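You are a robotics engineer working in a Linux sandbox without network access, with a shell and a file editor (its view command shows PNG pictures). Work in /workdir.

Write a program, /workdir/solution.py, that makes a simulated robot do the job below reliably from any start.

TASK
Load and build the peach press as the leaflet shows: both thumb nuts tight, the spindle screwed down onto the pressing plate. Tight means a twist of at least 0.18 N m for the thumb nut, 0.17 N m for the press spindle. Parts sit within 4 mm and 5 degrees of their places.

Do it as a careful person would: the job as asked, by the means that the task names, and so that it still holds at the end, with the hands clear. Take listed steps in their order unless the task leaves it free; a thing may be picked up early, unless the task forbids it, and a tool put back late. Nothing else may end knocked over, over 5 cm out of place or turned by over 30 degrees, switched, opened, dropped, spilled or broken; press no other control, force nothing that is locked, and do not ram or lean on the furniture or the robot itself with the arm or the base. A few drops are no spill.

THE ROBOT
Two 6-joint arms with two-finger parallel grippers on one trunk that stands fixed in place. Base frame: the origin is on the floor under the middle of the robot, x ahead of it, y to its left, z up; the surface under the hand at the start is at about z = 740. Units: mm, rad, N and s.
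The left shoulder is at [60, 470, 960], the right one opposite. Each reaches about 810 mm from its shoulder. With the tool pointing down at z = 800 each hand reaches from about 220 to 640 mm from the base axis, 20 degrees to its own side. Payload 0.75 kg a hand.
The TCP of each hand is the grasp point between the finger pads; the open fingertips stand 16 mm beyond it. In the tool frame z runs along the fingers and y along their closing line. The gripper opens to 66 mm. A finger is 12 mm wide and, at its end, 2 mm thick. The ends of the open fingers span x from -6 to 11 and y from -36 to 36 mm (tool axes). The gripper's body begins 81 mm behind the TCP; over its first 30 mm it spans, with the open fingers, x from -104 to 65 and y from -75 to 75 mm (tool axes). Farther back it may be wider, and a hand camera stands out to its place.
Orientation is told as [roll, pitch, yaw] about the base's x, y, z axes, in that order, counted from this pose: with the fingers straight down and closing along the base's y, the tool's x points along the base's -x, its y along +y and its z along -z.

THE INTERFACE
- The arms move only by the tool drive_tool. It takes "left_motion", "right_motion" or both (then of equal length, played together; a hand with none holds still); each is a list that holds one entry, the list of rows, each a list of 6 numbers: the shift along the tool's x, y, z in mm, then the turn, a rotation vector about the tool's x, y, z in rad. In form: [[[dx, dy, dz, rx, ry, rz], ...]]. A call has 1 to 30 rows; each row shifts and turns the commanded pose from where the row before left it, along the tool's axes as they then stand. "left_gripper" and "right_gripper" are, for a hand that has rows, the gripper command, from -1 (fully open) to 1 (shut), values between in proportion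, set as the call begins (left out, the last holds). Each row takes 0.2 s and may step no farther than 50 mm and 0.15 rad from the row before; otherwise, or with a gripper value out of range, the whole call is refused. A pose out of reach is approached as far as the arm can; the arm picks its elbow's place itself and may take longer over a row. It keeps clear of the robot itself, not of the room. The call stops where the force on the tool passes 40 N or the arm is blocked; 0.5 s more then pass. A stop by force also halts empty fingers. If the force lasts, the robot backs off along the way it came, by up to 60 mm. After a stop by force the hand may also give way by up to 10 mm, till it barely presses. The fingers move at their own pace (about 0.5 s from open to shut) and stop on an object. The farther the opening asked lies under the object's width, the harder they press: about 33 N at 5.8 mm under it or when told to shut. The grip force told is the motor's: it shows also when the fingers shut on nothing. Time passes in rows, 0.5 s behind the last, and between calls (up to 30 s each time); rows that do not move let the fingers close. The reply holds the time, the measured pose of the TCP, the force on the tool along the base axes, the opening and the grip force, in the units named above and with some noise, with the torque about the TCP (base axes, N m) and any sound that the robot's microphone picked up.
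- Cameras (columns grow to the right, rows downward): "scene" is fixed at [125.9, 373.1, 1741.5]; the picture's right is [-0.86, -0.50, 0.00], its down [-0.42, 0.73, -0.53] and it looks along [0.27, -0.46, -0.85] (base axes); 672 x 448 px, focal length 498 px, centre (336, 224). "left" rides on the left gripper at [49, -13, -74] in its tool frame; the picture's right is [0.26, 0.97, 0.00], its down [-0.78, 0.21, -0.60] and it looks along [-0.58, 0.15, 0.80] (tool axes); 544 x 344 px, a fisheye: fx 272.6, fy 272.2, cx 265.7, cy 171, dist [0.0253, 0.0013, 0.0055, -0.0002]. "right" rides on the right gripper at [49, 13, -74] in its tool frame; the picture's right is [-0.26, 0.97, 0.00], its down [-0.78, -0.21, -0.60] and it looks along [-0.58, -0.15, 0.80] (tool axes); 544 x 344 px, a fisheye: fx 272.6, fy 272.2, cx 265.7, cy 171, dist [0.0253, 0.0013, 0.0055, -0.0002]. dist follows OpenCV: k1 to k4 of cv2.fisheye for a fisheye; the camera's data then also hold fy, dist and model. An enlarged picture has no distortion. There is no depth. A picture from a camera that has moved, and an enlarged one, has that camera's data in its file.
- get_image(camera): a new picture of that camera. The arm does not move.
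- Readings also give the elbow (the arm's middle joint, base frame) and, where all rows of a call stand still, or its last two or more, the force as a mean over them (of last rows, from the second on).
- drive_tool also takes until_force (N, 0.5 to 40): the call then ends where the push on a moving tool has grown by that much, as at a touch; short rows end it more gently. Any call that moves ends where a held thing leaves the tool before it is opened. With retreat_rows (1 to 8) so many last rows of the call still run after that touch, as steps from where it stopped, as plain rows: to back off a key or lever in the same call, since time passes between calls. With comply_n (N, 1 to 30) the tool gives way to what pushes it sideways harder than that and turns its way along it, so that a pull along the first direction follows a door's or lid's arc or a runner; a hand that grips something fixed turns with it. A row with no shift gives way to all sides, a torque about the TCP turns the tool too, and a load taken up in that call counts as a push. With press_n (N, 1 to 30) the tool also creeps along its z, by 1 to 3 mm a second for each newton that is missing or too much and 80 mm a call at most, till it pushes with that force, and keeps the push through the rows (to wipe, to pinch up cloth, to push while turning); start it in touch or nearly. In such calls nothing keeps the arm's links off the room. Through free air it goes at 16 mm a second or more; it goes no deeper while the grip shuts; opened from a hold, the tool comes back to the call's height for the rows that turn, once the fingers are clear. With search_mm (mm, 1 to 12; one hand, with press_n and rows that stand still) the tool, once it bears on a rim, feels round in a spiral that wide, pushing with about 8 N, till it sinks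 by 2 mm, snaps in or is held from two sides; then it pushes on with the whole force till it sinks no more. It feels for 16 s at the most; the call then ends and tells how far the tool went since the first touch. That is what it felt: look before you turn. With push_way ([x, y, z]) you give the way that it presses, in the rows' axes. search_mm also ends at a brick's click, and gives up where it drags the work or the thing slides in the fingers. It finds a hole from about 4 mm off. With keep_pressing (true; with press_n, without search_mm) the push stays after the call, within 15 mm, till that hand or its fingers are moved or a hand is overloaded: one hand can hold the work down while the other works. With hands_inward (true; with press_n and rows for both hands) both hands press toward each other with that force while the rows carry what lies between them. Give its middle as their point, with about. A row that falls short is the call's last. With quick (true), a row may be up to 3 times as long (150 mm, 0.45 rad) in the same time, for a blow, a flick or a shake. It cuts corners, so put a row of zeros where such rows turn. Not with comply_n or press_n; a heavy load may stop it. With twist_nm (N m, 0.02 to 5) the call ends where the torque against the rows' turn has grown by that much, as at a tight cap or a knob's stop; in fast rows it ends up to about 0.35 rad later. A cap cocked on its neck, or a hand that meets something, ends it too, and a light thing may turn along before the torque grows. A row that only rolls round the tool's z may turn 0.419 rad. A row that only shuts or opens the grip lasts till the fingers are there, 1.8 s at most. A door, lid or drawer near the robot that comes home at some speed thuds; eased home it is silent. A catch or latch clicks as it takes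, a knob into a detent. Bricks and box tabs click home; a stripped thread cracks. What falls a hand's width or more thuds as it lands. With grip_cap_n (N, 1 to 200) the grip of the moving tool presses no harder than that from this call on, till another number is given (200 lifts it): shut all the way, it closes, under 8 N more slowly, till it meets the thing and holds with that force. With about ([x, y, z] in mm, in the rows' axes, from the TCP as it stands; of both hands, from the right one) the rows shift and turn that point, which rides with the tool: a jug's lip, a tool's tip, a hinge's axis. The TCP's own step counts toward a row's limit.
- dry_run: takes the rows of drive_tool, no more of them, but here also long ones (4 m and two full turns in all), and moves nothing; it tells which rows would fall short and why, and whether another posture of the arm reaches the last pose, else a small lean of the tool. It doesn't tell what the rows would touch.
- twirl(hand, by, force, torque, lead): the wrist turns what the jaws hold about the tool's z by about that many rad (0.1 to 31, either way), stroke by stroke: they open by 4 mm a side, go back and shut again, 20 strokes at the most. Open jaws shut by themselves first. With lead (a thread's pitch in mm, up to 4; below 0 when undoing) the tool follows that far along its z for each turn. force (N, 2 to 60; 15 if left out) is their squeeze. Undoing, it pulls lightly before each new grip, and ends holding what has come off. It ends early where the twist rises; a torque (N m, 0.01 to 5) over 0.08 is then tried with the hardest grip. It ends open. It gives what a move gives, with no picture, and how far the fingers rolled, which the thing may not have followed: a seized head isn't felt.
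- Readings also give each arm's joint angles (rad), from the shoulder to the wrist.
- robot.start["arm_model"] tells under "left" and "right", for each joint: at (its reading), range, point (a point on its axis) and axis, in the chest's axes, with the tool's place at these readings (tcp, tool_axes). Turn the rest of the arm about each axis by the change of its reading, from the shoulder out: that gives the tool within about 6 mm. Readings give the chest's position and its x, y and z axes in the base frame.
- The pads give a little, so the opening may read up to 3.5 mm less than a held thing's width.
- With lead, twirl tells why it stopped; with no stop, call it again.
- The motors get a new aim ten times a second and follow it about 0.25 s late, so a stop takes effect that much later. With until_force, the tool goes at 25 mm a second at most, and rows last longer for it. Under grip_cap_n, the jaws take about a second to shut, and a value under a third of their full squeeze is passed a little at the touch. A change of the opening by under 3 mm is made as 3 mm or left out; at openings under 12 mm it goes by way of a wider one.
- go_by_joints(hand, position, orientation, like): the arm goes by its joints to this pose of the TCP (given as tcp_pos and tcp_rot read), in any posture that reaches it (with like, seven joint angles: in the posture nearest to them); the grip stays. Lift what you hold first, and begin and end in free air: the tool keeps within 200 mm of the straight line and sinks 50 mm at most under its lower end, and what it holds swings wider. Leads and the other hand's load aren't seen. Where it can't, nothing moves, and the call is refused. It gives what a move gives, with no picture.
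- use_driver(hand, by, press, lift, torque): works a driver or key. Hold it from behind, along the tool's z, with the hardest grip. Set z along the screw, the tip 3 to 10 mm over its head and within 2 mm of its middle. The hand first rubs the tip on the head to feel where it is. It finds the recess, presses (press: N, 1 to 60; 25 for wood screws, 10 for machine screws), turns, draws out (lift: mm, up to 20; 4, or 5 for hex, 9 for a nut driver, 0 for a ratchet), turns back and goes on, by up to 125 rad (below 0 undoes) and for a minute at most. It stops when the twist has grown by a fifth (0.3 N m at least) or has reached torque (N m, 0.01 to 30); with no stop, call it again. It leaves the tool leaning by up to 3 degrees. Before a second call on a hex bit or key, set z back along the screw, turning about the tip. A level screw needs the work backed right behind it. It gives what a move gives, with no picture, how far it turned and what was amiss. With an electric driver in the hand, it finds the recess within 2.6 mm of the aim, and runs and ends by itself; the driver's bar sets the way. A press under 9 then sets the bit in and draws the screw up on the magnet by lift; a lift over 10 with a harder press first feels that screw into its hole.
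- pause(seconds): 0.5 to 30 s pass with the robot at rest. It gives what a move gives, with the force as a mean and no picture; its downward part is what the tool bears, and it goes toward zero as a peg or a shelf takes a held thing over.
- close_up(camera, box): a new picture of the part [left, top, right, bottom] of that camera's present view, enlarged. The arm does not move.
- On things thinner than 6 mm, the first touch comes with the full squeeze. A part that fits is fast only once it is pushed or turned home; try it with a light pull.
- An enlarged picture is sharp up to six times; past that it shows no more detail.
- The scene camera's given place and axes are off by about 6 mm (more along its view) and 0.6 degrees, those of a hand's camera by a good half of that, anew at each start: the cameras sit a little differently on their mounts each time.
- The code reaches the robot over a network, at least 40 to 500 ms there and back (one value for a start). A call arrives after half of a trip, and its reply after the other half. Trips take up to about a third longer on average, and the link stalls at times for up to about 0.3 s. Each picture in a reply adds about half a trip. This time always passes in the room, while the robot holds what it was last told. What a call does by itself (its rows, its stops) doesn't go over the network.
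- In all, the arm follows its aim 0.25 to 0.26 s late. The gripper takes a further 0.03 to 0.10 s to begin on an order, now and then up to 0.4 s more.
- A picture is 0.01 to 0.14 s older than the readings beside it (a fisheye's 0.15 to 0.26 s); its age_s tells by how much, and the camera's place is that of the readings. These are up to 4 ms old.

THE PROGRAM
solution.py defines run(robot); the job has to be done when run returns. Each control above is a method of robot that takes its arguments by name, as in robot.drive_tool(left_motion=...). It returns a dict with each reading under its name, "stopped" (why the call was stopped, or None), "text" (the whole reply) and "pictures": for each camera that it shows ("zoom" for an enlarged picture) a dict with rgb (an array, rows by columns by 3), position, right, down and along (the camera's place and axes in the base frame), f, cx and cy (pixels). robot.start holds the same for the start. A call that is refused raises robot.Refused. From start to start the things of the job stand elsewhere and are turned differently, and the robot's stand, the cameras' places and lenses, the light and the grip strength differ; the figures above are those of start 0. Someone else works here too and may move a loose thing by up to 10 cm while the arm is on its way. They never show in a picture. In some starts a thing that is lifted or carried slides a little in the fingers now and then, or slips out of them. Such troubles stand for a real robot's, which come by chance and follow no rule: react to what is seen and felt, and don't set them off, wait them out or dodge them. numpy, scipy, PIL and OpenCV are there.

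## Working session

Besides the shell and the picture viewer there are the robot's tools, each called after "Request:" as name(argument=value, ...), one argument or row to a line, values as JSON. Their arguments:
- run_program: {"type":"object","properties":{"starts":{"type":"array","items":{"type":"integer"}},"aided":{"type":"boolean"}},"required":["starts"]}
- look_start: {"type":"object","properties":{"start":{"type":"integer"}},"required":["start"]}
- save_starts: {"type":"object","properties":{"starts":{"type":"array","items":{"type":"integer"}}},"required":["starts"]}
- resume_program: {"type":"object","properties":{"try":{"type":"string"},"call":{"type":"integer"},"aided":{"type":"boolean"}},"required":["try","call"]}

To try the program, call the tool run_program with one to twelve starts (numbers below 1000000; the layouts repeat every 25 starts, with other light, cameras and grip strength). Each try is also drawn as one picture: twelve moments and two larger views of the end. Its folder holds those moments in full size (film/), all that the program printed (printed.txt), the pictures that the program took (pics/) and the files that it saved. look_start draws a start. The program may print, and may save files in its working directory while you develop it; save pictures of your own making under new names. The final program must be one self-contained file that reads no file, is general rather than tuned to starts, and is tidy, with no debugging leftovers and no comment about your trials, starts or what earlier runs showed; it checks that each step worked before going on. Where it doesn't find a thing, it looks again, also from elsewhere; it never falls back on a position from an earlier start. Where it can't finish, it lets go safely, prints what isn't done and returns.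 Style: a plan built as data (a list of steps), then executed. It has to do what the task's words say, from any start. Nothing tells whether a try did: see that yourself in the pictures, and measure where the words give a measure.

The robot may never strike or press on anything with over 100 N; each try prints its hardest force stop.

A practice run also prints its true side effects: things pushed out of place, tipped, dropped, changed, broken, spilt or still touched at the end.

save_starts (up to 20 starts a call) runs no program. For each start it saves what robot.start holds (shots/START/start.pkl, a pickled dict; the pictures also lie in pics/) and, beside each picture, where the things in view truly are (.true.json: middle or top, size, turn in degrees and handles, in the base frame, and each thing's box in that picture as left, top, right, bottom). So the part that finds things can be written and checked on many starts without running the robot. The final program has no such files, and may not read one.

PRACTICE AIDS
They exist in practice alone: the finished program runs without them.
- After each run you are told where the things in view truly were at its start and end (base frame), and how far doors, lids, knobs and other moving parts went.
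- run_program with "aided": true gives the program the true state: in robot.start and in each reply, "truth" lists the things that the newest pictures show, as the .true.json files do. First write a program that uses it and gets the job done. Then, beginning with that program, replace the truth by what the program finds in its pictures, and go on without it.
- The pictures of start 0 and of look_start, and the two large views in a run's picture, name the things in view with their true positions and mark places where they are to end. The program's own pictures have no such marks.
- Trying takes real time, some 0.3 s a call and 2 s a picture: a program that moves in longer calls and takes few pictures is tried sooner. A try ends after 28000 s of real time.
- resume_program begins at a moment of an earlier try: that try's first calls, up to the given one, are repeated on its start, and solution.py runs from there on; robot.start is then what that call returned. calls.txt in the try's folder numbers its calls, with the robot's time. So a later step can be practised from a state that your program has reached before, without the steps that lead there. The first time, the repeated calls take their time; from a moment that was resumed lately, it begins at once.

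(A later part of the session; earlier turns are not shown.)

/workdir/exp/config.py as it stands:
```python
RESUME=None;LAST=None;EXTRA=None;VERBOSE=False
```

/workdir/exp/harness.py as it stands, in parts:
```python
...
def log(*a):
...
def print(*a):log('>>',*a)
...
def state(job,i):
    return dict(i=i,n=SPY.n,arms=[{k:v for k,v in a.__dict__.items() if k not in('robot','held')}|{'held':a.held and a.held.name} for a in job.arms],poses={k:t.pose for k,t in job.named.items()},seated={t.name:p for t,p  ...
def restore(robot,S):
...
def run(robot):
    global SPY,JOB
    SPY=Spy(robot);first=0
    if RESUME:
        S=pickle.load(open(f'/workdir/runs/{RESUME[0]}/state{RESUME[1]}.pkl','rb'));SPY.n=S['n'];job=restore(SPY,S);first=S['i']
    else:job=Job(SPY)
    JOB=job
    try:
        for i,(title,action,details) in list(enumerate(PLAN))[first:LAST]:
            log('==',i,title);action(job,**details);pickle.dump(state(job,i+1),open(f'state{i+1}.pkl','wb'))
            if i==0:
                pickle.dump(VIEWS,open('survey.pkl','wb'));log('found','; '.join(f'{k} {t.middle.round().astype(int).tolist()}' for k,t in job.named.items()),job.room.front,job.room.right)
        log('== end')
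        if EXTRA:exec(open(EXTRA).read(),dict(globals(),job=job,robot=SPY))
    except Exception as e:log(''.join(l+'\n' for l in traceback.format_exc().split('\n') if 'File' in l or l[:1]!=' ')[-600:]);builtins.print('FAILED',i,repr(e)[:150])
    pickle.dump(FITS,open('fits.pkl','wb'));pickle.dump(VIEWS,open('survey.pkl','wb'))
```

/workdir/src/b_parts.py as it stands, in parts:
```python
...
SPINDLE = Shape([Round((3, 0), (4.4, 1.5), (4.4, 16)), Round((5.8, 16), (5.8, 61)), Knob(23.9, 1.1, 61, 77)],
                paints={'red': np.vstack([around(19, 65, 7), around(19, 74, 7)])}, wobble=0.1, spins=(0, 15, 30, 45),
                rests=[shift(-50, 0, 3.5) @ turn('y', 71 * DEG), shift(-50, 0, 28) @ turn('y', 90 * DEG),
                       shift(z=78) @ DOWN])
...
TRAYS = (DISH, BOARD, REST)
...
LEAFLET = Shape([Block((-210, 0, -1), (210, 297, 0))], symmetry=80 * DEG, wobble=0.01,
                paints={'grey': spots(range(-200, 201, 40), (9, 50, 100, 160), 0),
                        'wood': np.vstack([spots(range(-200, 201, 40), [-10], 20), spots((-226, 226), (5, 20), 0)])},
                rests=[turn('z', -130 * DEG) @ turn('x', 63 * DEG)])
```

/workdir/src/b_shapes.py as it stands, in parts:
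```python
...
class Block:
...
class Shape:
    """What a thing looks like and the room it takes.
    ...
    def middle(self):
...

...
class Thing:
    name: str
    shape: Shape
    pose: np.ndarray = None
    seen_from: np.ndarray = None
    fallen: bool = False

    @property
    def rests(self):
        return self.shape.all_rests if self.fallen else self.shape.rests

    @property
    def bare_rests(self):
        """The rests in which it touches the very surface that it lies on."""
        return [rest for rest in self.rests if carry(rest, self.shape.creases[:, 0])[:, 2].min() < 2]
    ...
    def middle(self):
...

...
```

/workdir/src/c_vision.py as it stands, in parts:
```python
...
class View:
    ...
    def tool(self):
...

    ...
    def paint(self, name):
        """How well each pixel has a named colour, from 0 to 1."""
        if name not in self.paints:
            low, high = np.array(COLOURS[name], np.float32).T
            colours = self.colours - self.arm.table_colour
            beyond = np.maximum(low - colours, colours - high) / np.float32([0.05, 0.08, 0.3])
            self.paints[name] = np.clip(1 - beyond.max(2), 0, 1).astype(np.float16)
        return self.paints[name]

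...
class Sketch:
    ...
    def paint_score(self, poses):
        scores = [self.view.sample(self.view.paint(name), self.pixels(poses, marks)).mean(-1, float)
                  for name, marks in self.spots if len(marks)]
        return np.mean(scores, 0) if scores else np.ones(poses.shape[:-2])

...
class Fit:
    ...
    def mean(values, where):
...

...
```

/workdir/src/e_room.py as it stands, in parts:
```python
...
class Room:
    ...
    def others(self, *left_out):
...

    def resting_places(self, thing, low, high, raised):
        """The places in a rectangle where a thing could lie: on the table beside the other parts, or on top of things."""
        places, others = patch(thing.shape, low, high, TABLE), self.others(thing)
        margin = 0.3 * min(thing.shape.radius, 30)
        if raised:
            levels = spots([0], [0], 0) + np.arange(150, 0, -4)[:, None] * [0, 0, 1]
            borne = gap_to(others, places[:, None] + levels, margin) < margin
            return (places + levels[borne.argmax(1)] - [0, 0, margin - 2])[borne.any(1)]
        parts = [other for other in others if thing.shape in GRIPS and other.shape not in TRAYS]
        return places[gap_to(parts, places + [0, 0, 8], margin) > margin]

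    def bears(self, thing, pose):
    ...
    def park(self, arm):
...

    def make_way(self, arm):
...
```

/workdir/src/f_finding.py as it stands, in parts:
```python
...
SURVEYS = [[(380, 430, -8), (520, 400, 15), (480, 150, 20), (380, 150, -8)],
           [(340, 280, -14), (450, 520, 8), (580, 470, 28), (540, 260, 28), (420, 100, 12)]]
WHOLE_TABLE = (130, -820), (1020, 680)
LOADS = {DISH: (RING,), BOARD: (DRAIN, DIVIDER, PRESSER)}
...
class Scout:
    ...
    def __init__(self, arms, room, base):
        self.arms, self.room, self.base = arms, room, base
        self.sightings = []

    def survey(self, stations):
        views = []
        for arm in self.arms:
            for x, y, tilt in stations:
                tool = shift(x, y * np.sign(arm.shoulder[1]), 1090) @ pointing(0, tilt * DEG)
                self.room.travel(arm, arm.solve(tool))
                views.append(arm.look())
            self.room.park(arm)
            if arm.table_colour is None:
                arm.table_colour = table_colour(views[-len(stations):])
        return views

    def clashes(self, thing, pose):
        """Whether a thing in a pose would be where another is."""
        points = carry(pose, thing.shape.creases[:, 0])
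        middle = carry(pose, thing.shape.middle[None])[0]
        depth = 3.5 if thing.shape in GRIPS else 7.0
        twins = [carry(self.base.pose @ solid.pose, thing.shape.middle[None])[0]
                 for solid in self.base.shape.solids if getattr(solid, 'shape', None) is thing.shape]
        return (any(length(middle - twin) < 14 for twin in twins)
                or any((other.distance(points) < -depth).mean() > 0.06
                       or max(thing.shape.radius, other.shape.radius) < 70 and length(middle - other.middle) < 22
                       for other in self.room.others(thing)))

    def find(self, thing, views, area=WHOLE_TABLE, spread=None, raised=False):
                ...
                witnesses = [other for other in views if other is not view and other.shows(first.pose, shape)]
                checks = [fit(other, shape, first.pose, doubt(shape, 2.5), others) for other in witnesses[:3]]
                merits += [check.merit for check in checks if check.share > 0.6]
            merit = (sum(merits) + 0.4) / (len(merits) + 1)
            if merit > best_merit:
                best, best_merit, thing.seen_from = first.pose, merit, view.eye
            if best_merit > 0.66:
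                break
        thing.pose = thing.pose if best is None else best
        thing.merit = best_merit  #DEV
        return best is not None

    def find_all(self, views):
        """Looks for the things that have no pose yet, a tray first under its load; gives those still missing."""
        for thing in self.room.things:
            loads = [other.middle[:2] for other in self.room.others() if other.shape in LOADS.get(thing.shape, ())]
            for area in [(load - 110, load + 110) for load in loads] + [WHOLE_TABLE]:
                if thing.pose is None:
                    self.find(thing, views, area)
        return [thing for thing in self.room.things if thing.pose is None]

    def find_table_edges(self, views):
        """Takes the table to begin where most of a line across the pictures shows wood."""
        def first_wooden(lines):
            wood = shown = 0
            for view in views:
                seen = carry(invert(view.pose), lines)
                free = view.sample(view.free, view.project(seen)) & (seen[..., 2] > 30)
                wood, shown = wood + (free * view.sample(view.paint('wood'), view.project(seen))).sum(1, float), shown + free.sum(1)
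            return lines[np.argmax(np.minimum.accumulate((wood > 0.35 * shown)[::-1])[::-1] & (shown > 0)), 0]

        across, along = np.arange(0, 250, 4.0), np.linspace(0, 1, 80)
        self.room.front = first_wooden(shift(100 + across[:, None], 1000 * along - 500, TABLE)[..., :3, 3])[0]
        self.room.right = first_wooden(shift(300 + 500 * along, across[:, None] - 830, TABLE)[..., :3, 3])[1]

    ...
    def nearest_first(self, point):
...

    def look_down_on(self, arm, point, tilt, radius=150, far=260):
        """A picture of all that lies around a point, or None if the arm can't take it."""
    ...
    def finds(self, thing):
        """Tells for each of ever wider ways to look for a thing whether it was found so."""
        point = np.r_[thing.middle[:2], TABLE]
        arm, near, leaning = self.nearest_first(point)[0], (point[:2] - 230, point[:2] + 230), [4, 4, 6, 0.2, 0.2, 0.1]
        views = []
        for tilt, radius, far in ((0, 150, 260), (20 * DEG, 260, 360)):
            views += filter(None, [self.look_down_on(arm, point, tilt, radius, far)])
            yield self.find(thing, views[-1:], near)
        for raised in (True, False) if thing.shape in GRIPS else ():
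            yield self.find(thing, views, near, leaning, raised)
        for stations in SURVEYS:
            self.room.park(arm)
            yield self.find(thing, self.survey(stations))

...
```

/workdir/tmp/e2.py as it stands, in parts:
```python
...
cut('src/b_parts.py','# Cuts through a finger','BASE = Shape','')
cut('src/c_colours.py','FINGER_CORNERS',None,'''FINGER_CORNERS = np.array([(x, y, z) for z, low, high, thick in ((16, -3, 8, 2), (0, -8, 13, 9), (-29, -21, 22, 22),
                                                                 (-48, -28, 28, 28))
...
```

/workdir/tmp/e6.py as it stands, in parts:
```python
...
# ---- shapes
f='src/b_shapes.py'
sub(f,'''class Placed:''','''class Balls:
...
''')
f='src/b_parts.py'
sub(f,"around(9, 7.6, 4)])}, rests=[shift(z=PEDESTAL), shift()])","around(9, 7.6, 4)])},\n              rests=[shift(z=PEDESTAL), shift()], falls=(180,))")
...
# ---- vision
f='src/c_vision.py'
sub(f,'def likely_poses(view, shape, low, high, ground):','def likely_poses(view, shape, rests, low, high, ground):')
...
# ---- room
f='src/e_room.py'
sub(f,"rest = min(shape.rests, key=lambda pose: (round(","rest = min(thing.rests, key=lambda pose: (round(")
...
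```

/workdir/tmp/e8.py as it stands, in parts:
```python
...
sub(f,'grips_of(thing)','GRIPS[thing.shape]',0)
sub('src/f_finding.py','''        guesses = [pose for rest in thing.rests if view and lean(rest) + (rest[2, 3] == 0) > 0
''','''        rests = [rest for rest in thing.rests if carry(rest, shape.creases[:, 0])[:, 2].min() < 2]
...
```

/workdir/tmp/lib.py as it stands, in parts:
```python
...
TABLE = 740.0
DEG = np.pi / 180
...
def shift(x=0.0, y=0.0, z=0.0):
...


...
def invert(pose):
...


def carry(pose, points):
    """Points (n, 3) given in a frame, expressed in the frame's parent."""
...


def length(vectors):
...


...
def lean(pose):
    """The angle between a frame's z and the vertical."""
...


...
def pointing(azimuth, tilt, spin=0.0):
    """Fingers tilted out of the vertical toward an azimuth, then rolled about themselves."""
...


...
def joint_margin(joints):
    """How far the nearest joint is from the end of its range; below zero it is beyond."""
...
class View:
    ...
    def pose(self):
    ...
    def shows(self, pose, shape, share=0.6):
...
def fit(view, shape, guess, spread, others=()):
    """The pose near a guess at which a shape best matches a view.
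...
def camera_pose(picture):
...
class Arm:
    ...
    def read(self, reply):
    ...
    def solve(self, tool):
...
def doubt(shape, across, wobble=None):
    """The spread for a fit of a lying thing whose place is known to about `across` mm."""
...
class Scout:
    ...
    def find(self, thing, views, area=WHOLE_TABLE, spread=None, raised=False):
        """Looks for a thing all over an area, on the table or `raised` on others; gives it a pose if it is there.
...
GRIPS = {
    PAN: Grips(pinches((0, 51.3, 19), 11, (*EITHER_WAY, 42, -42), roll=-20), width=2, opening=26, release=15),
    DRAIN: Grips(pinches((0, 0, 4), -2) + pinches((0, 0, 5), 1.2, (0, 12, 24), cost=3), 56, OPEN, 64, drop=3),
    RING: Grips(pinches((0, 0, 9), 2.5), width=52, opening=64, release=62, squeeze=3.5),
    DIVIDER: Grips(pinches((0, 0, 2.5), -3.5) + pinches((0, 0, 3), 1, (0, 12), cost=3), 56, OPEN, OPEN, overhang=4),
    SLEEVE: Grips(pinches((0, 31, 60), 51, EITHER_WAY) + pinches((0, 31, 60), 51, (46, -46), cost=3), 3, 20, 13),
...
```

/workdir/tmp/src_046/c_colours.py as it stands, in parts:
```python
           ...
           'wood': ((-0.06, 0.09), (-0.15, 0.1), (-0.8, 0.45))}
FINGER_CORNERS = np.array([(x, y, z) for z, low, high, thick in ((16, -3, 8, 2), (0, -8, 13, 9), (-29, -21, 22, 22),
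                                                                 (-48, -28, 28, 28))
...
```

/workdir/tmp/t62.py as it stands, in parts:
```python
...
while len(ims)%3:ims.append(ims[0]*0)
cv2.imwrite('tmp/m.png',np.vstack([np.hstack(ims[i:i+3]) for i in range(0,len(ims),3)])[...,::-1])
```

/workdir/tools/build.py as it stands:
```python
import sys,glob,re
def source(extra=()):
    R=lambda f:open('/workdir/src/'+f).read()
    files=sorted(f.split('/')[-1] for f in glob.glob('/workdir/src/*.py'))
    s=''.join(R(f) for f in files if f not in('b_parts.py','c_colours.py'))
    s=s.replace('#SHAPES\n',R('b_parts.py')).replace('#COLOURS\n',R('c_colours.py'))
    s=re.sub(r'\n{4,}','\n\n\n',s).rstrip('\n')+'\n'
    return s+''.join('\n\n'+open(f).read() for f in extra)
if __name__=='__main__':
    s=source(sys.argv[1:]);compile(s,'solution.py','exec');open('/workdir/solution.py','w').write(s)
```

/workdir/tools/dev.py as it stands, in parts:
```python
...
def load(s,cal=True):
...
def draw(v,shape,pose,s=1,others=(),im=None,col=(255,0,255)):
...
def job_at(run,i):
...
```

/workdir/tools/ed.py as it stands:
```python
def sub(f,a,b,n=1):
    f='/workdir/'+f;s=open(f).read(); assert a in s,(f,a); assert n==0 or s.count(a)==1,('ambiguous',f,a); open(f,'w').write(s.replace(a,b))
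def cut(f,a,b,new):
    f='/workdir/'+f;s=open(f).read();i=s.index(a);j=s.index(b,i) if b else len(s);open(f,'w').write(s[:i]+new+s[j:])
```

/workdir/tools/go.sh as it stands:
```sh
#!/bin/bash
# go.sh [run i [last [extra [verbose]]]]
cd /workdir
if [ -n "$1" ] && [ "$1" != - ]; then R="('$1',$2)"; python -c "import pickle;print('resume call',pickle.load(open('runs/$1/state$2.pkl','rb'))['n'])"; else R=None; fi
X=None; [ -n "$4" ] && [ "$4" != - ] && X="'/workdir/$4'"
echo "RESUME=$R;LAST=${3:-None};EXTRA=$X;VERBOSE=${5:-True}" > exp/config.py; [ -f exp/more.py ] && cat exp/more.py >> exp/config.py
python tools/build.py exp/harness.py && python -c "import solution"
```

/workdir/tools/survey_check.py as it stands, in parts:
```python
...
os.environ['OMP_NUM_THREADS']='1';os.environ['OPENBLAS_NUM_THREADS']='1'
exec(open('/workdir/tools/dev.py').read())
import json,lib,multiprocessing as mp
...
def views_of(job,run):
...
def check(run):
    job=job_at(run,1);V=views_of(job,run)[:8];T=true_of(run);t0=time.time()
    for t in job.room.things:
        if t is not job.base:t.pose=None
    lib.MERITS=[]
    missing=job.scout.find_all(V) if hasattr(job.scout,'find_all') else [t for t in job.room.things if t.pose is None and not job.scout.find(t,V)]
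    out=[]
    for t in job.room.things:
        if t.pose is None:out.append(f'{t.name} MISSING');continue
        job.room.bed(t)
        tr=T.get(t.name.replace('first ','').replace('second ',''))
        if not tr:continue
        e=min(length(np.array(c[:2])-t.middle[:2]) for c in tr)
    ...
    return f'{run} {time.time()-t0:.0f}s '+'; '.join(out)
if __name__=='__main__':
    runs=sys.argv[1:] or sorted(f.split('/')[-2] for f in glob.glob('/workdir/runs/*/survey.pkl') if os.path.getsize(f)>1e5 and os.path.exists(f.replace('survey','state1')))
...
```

```bash
cd /workdir; python - <<'E'
import sys;sys.path.insert(0,'tools')
from ed import *
sub('exp/harness.py',"if k not in('robot','held')}","if k not in('robot','held','grips')}")
sub('exp/harness.py',"    except Exception as e:log(''.join","    except Exception as e:pickle.dump(state(job,-1),open('state99.pkl','wb'));log(''.join")
E
cat runs/048_start15/log.txt | cut -c1-200 | tail; ls runs/048_start15 runs/048_start15/pics | tr '\n' ' '; for s in 11 13 14 16 17 19; do echo "== $s"; grep -E ">>|!!" runs/048_start$s/log.txt | cut -c1-160; done
```

```text
[0 0s 0] == 0 look over the table
[120 238s 349] Traceback (most recent call last):
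  File "solution.py", line 2388, in run
  File "solution.py", line 2078, in look_around
<run_path>.Trouble: not found: second thumb nut


runs/048_start15: calls.txt film film.png fits.pkl log.txt pics printed.txt solution.py survey.pkl trace.txt  runs/048_start15/pics: 000_left.json 000_left.png 000_right.json 000_right.png 000_scene.json 000_scene.png 010_zoom.json 010_zoom.png 013_zoom.json 013_zoom.png 017_zoom.json 017_zoom.png 021_zoom.json 021_zoom.png 026_zoom.json 026_zoom.png 030_zoom.json 030_zoom.png 033_zoom.json 033_zoom.png 037_zoom.json 037_zoom.png 042_zoom.json 042_zoom.png 046_zoom.json 046_zoom.png 050_zoom.json 050_zoom.png 054_zoom.json 054_zoom.png 058_zoom.json 058_zoom.png 062_zoom.json 062_zoom.png 066_zoom.json 066_zoom.png 070_zoom.json 070_zoom.png 077_zoom.json 077_zoom.png 081_zoom.json 081_zoom.png 086_zoom.json 086_zoom.png 092_zoom.json 092_zoom.png 095_zoom.json 095_zoom.png 101_zoom.json 101_zoom.png 106_zoom.json 106_zoom.png 109_zoom.json 109_zoom.png 115_zoom.json 115_zoom.png 118_zoom.json 118_zoom.png 121_zoom.json 121_zoom.png 125_zoom.json 125_zoom.png 128_zoom.json 128_zoom.png 133_zoom.json 133_zoom.png 136_zoom.json 136_zoom.png 139_zoom.json 139_zoom.png 143_zoom.json 143_zoom.png 146_zoom.json 146_zoom.png == 11
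== 13
== 14
== 16
== 17
[122 216s 348] >> second thumb nut: looking for it again
== 19
```

View /workdir/runs/048_start15/film.png

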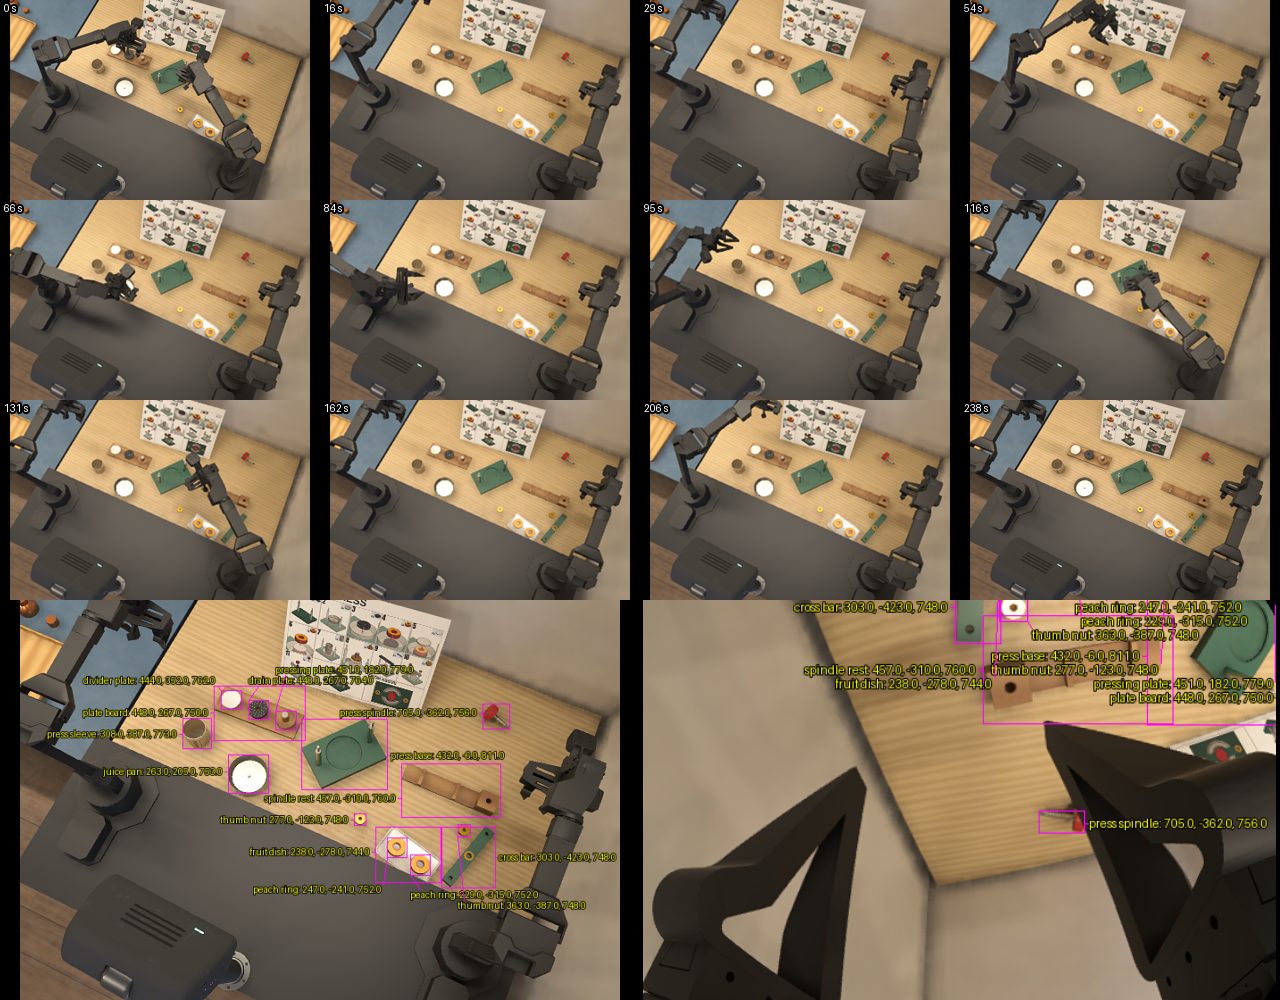

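```bash
cd /workdir; cat > tmp/t63.py <<'E'
exec(open('tools/dev.py').read())
import json
ims=[]
for f in sorted(glob.glob('runs/048_start15/pics/*_zoom.json')):
    J=json.load(open(f));im=cv2.imread(f.replace('.json','.png'))
    c=camera_pose(J)
    for P in([363,-387,757.],[277,-123,757.]):
        s=carry(invert(c),np.array([P]))[0]
        if s[2]<30:continue
        u=(s[:2]/s[2]*J['f']+[J['cx'],J['cy']]).astype(int)
        if (u>0).all() and (u<544).all() and J['f']<330:
            p=cv2.copyMakeBorder(im,60,60,60,60,0)[u[1]:u[1]+120,u[0]:u[0]+120];p=cv2.resize(p,(240,240),interpolation=cv2.INTER_CUBIC);cv2.putText(p,f'{f[-13:-10]} {P[1]}',(3,14),0,0.5,(0,255,255));ims.append(p)
while len(ims)%6:ims.append(ims[0]*0)
cv2.imwrite('tmp/m.png',np.vstack([np.hstack(ims[i:i+6]) for i in range(0,len(ims),6)]))
E
python tmp/t63.py
```

```text
Traceback (most recent call last):
  File "/workdir/tmp/t63.py", line 14, in <module>
    cv2.imwrite('tmp/m.png',np.vstack([np.hstack(ims[i:i+6]) for i in range(0,len(ims),6)]))
                            ~~~~~~~~~^^^^^^^^^^^^^^^^^^^^^^^^^^^^^^^^^^^^^^^^^^^^^^^^^^^^^^
ValueError: need at least one array to concatenate
```

View /workdir/tmp/m.png

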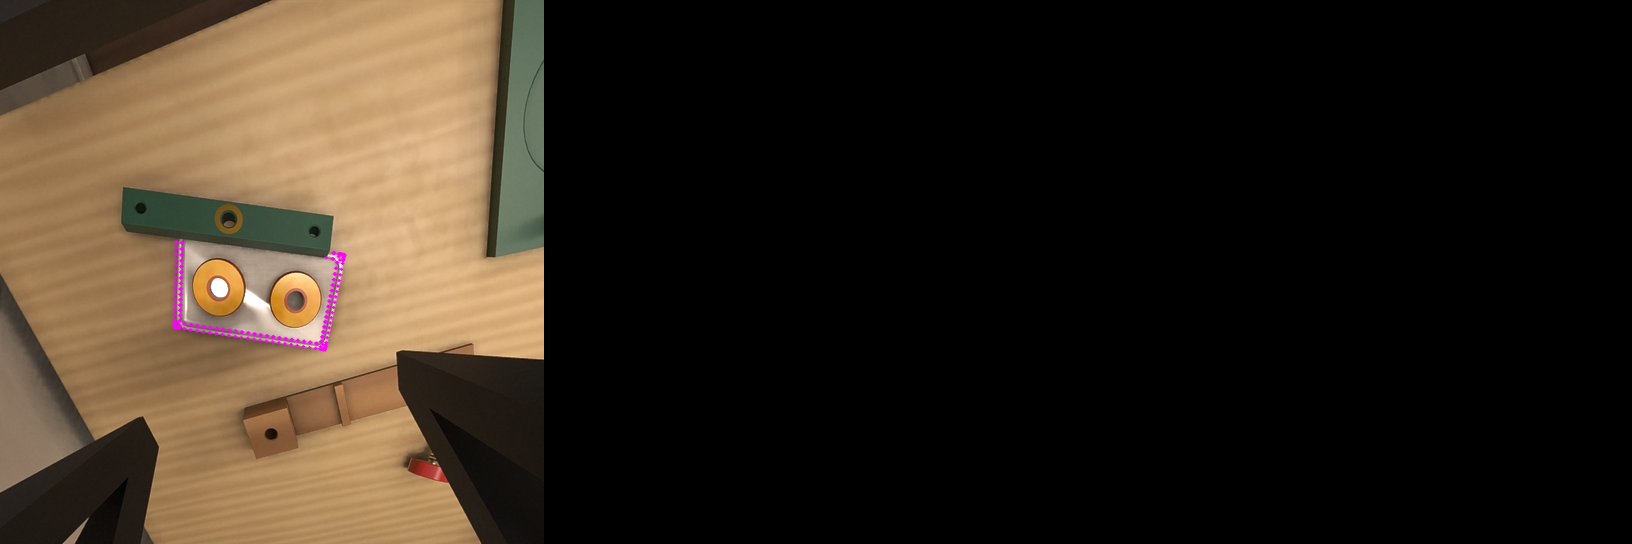

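```bash
cd /workdir; cat runs/048_start15/pics/026_zoom.json | head -c 600; echo; sed -i "s/ and J\['f'\]<330//" tmp/t63.py; python tmp/t63.py
```

```text
{"position": [337.8, -418.0, 1173.2], "right": [0.2543, 0.9665, -0.0347], "down": [0.8458, -0.2049, 0.4925], "along": [0.4689, -0.1546, -0.8696], "f": 385.7, "cx": 271.1, "cy": 471.0, "age_s": 0.224}
```

View /workdir/tmp/m.png

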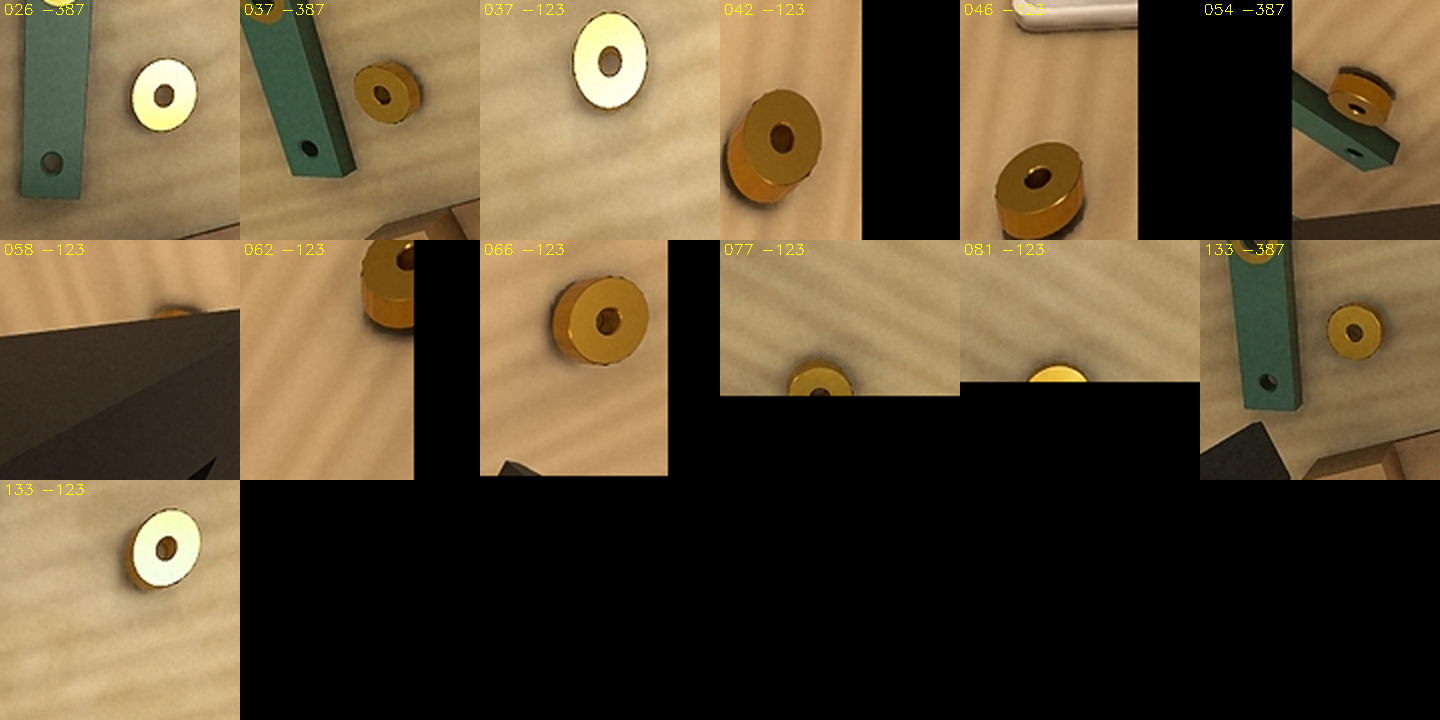

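```bash
cd /workdir; python - <<'E'
import sys;sys.path.insert(0,'tools')
from ed import *
sub('src/c_vision.py',"""            self.paints[name] = np.clip(1 - beyond.max(2), 0, 1).astype(np.float16)""","""            glare = 0.8 * (name in SHINY) * (self.rgb[..., :2].min(2) > 225)
            self.paints[name] = np.clip(1 - beyond.max(2), glare, 1).astype(np.float16)""")
sub('src/c_colours.py',"FINGER_CORNERS =","SHINY = ('brass', 'peach')    # these may be washed out by a highlight\nFINGER_CORNERS =")
sub('src/f_finding.py',"(420, 100, 12)]]","(420, 100, 12)],\n           [(310, 480, -16), (440, 300, 0), (560, 130, 24), (300, 60, -16)]]")
E
cat > tmp/t64.py <<'E'
exec(open('tools/dev.py').read())
for n,(u,v) in(('026',(0,0)),('037',(0,0)),('133',(0,0))):
    im=cv2.imread(f'runs/048_start15/pics/{n}_zoom.png')[...,::-1];m=(im[...,:2].min(2)>225).astype(np.uint8)
    k,lab,st,c=cv2.connectedComponentsWithStats(m);print(n,m.mean().round(3),[(st[i,4],im[lab==i].mean(0).round().tolist()) for i in range(1,k) if st[i,4]>200])
job=job_at('048_start14',1)
for a in job.arms:
    for S in SURVEYS: print([round(float(joint_margin(a.solve(shift(x,y*np.sign(a.shoulder[1]),1090)@pointing(0,t*DEG)))),2) for x,y,t in S])
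E
python tmp/t64.py; time python tools/survey_check.py
```

```text
026 0.005 [(np.int32(446), [247.0, 241.0, 218.0]), (np.int32(349), [253.0, 247.0, 149.0]), (np.int32(752), [254.0, 254.0, 199.0])]
037 0.005 [(np.int32(230), [249.0, 243.0, 219.0]), (np.int32(1140), [254.0, 254.0, 205.0])]
133 0.005 [(np.int32(220), [247.0, 240.0, 217.0]), (np.int32(420), [248.0, 249.0, 238.0]), (np.int32(814), [249.0, 254.0, 212.0])]
[0.31, 0.66, 0.45, 0.16]
[0.23, 0.58, 0.81, 0.74, 0.29]
[0.2, 0.38, -0.24, -0.01]
[0.31, 0.66, 0.44, 0.16]
[0.23, 0.58, 0.8, 0.73, 0.28]
[0.21, 0.38, -0.24, -0.01]
016_start0 33s second thumb nut off 185 merit 0.70
037_start0 33s first thumb nut off 183 merit 0.70
043_start10 43s 
043_start2 42s pressing plate off 6 merit 0.51; plate board off 9 merit 0.51
043_start3 35s 
043_start4 36s press spindle off 8 merit 0.48; plate board off 2 merit 0.50
043_start9 34s 
045_start1 32s plate board off 3 merit 0.49
045_start2 38s pressing plate off 8 merit 0.52; plate board off 8 merit 0.49
045_start6 44s 
046_start1 39s 
046_start10 44s 
046_start3 35s 
046_start4 40s press spindle off 3 merit 0.51; plate board off 5 merit 0.50
046_start5 39s press spindle off 3 merit 0.51; plate board off 3 merit 0.50
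046_start6 39s 
046_start7 35s 
046_start8 39s drain plate off 17 merit 0.60; divider plate off 18 merit 0.73; pressing plate off 16 merit 0.60; press sleeve off 14 merit 0.59
047_start11 36s press spindle off 11 merit 0.51
047_start12 38s 
047_start13 27s 
047_start14 40s plate board off 6 merit 0.51
048_start11 32s 
048_start12 40s 
048_start13 35s 
048_start14 37s press spindle off 16 merit 0.58; plate board off 7 merit 0.51
048_start16 31s 
048_start17 29s press spindle off 594 merit 0.46
048_start19 33s press spindle off 15 merit 0.63; divider plate off 15 merit 0.72; pressing plate off 14 merit 0.56; second thumb nut MISSING; press sleeve off 14 merit 0.61
real	8m55.069s
user	17m22.612s
sys	0m4.564s
```

```bash
cd /workdir; grep found runs/048_start17/log.txt | cut -c1-700; cat > tmp/t62.py <<'E'
import sys;sys.argv=['x']
src=open('tools/survey_check.py').read().split("if __name__")[0];exec(src)
job=job_at('048_start17',1);V=views_of(job,'048_start17');print(len(V))
d=job.named['press spindle'];d.pose=None;others=[t for t in job.room.others(d)]
print(job.scout.find(d,V[:8]),d.middle,d.merit)
ims=[]
for v in V:
    if v.shows(d.pose,SPINDLE,0.2):
        f=fit(v,SPINDLE,d.pose,doubt(SPINDLE,2),others);print(f.pose[:3,3],round(f.edges,2),round(f.paint,2),round(f.share,2),round(f.merit,2));ims.append(draw(v,SPINDLE,f.pose,others=others))
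ims=ims[:2]+[V[4].rgb,V[5].rgb]
cv2.imwrite('tmp/m.png',np.hstack(ims)[...,::-1])
E
python tmp/t62.py
```

```text
[85 136s 277] found press base [547, -16, 812]; leaflet [734, -103, 872]; cross bar [523, -333, 749]; first peach ring [276, -356, 751]; second peach ring [292, -430, 751]; press spindle [675, -508, 756]; juice pan [304, 88, 753]; drain plate [506, 242, 764]; divider plate [509, 327, 763]; pressing plate [503, 157, 778]; plate board [506, 242, 750]; fruit dish [284, -393, 742]; first thumb nut [381, -123, 748]; second thumb nut [315, -143, 748]; press sleeve [401, 388, 773]; spindle rest [442, -395, 760] 168.0 -674.0
8
True [739.08  71.   764.91] 0.4610888479753983Traceback (most recent call last):
  File "/workdir/tmp/t62.py", line 9, in <module>
    f=fit(v,SPINDLE,d.pose,doubt(SPINDLE,2),others);print(f.pose[:3,3],round(f.edges,2),round(f.paint,2),round(f.share,2),round(f.merit,2));ims.append(draw(v,SPINDLE,f.pose,others=others))
                                                                                        ~~~~~^^^^^^^^^^^
TypeError: type numpy.ndarray doesn't define __round__ method
```

View /workdir/tmp/m.png

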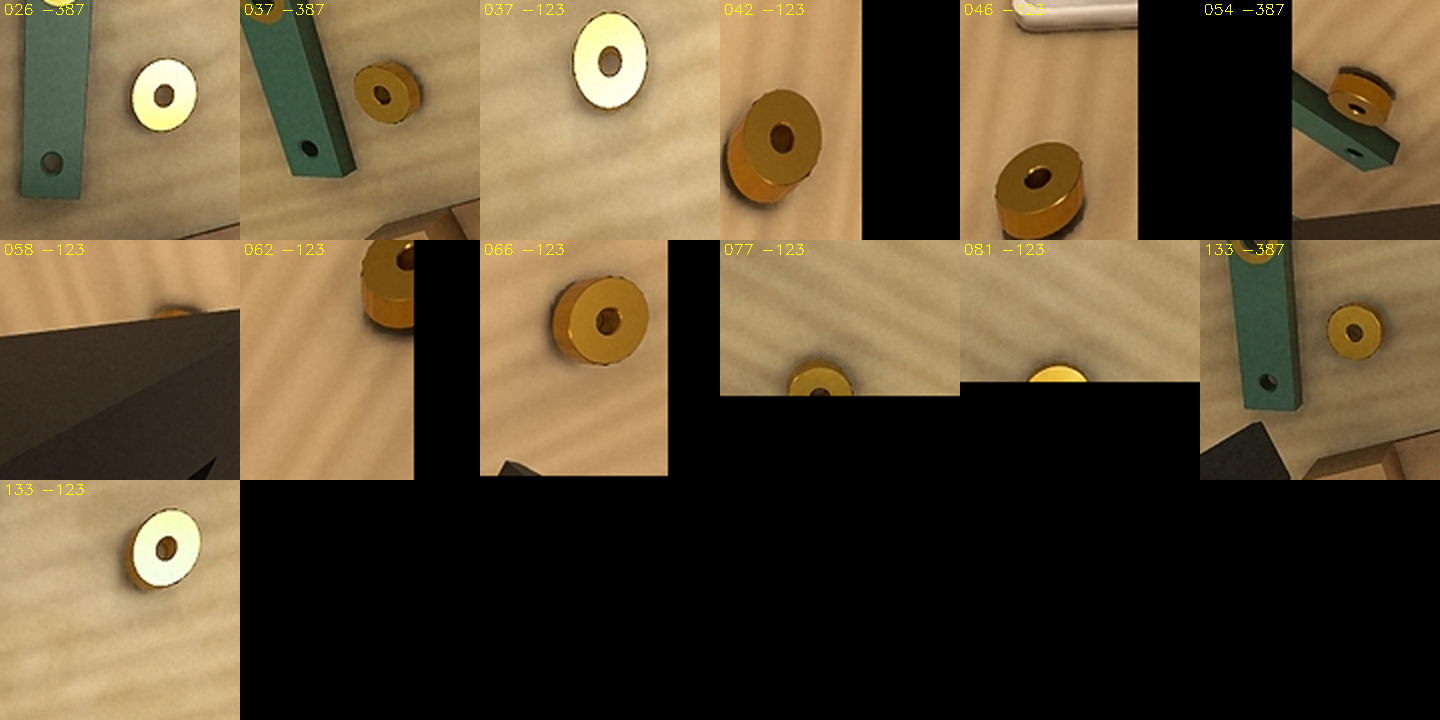

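```bash
cd /workdir; python - <<'E'
import sys;sys.path.insert(0,'tools')
from ed import *
sub('src/c_vision.py',"return np.mean(scores, 0) if scores else np.ones(poses.shape[:-2])","return np.mean(scores, 0) if scores else np.full(poses.shape[:-2], 0.5 if self.spots else 1.0)")
open('src/b_parts.py','a').write("BEHIND_LEAFLET = Shape([Block((-215, 0, -500), (215, 297, -25))])\n")
sub('src/e_room.py',"""other.shape not in TRAYS]
""","""other.shape not in TRAYS]
        parts += [Thing('', BEHIND_LEAFLET, other.pose) for other in others if other.shape is LEAFLET]
""")
sub('src/f_finding.py',"(560, 130, 24), (300, 60, -16)]]","(500, 200, 24), (340, 140, -14)]]")
f='src/f_finding.py'
sub(f,"""        self.sightings = []
""","""        self.sightings = []
        self.mirages = []   # where a shape seemed to be, but was not on a closer look
""")
sub(f,"""        return (any(length(middle - twin) < 14 for twin in twins)
""","""        twins += [place for shape, place in self.mirages if shape is thing.shape]
        return (any(length(middle - twin) < 14 for twin in twins)
""")
sub(f,'''"""Whether a thing in a pose would be where another is."""''','''"""Whether a thing in a pose would be where another is, or where it was seen not to be."""''')
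sub(f,"""        thing.pose = thing.pose if best is None else best
        thing.merit = best_merit  #DEV
""","""        if best is not None:
            thing.pose, thing.merit = best, best_merit
""")
sub('src/b_shapes.py',"    fallen: bool = False\n","    merit: float = 0.0\n    fallen: bool = False\n")
cut(f,'    def find_all(','    def find_table_edges','''    def confirm(self, thing):
        """Takes a closer look at a part that was not seen clearly; tells whether it is there."""
        if thing.merit > 0.52 or thing.shape not in GRIPS:
            return True
        views = (self.look_down_on(self.nearest_first(thing.middle)[0], thing.middle, tilt, thing.shape.radius + 40, 330)
                 for tilt in (0, 30 * DEG))
        merits = []
        for view in filter(None, views):
            seen = fit(view, thing.shape, thing.pose, doubt(thing.shape, 5), self.room.others(thing))
            merits.append(seen.near_merit)
            if seen.near_merit > 0.5:
                thing.pose, thing.seen_from = seen.pose, view.eye
                return True
        self.mirages += [(thing.shape, thing.middle)] * bool(merits)
        return not merits

    def find_all(self, views):
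        """Looks for the things that have no pose yet, a tray first under its load; gives those still missing."""
        for thing in self.room.things:
            loads = [other.middle[:2] for other in self.room.others() if other.shape in LOADS.get(thing.shape, ())]
            for area in [(load - 110, load + 110) for load in loads] + [WHOLE_TABLE]:
                for _ in range(3):
                    if thing.pose is not None or not self.find(thing, views, area) or self.confirm(thing):
                        break
                    thing.pose = None
        return [thing for thing in self.room.things if thing.pose is None]

''')
sub(f,"yield self.find(thing, self.survey(stations))","yield self.find(thing, self.survey(stations)) and self.confirm(thing)")
sub(f,"""        views = []
        for arm in self.arms:
            for x, y, tilt in stations:
""","""        views = []
        for arm in self.arms:
            self.room.make_way(arm)
            for x, y, tilt in stations:
""")
sub(f,"            self.room.park(arm)\n            yield self.find(thing, self.survey","            yield self.find(thing, self.survey")
sub('tools/survey_check.py',"    lib.MERITS=[]\n","    job.scout.confirm=lambda t:True\n")
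E
cat > tmp/t64.py <<'E'
exec(open('tools/dev.py').read())
job=job_at('048_start14',1)
for a in job.arms:
    for S in SURVEYS: print([round(float(joint_margin(a.solve(shift(x,y*np.sign(a.shoulder[1]),1090)@pointing(0,t*DEG)))),2) for x,y,t in S])
job.room.floor=TABLE+265
for p in([666,-518,756],[741,-304,756],[550,34,779],[250,-300,750],[620,0,750],[300,0,750]):
    job.room.travel=lambda arm,j,must=True:print(p,arm.side,arm.tool(j)[:3,3],round(180-lean(arm.tool(j))/DEG))
    job.room.make_way=lambda a:0
    for t in(0,.5):job.scout.look_down_on(job.scout.nearest_first(np.array(p))[0],np.array(p,float),t,60,330)
E
python tmp/t64.py;python tools/survey_check.py 048_start17 048_start19
```

```text
[0.31, 0.66, 0.45, 0.16]
[0.23, 0.58, 0.81, 0.74, 0.29]
[0.2, 0.38, 0.66, 0.13]
[0.31, 0.66, 0.44, 0.16]
[0.23, 0.58, 0.8, 0.73, 0.28]
[0.21, 0.38, 0.65, 0.13]
[666, -518, 756] right [ 575.32 -510.82 1073.22] 16
[741, -304, 756] right [ 610.6  -335.79 1057.47] 24
[550, 34, 779] left [ 449.73  123.22 1080.47] 24
[550, 34, 779] left [ 431.81  139.17 1068.6 ] 29
[250, -300, 750] right [ 250. -300. 1080.] 0
[620, 0, 750] left [ 517.19   86.29 1051.47] 24
[300, 0, 750] left [ 279.11   40.9  1076.79] 8
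048_start17 29s press spindle off 13 merit 0.46
048_start19 32s press spindle off 15 merit 0.63; divider plate off 15 merit 0.72; pressing plate off 14 merit 0.56; second thumb nut MISSING; press sleeve off 14 merit 0.61
```

```bash
cd /workdir; tools/go.sh - - None - False
```

```text
(no output)
```

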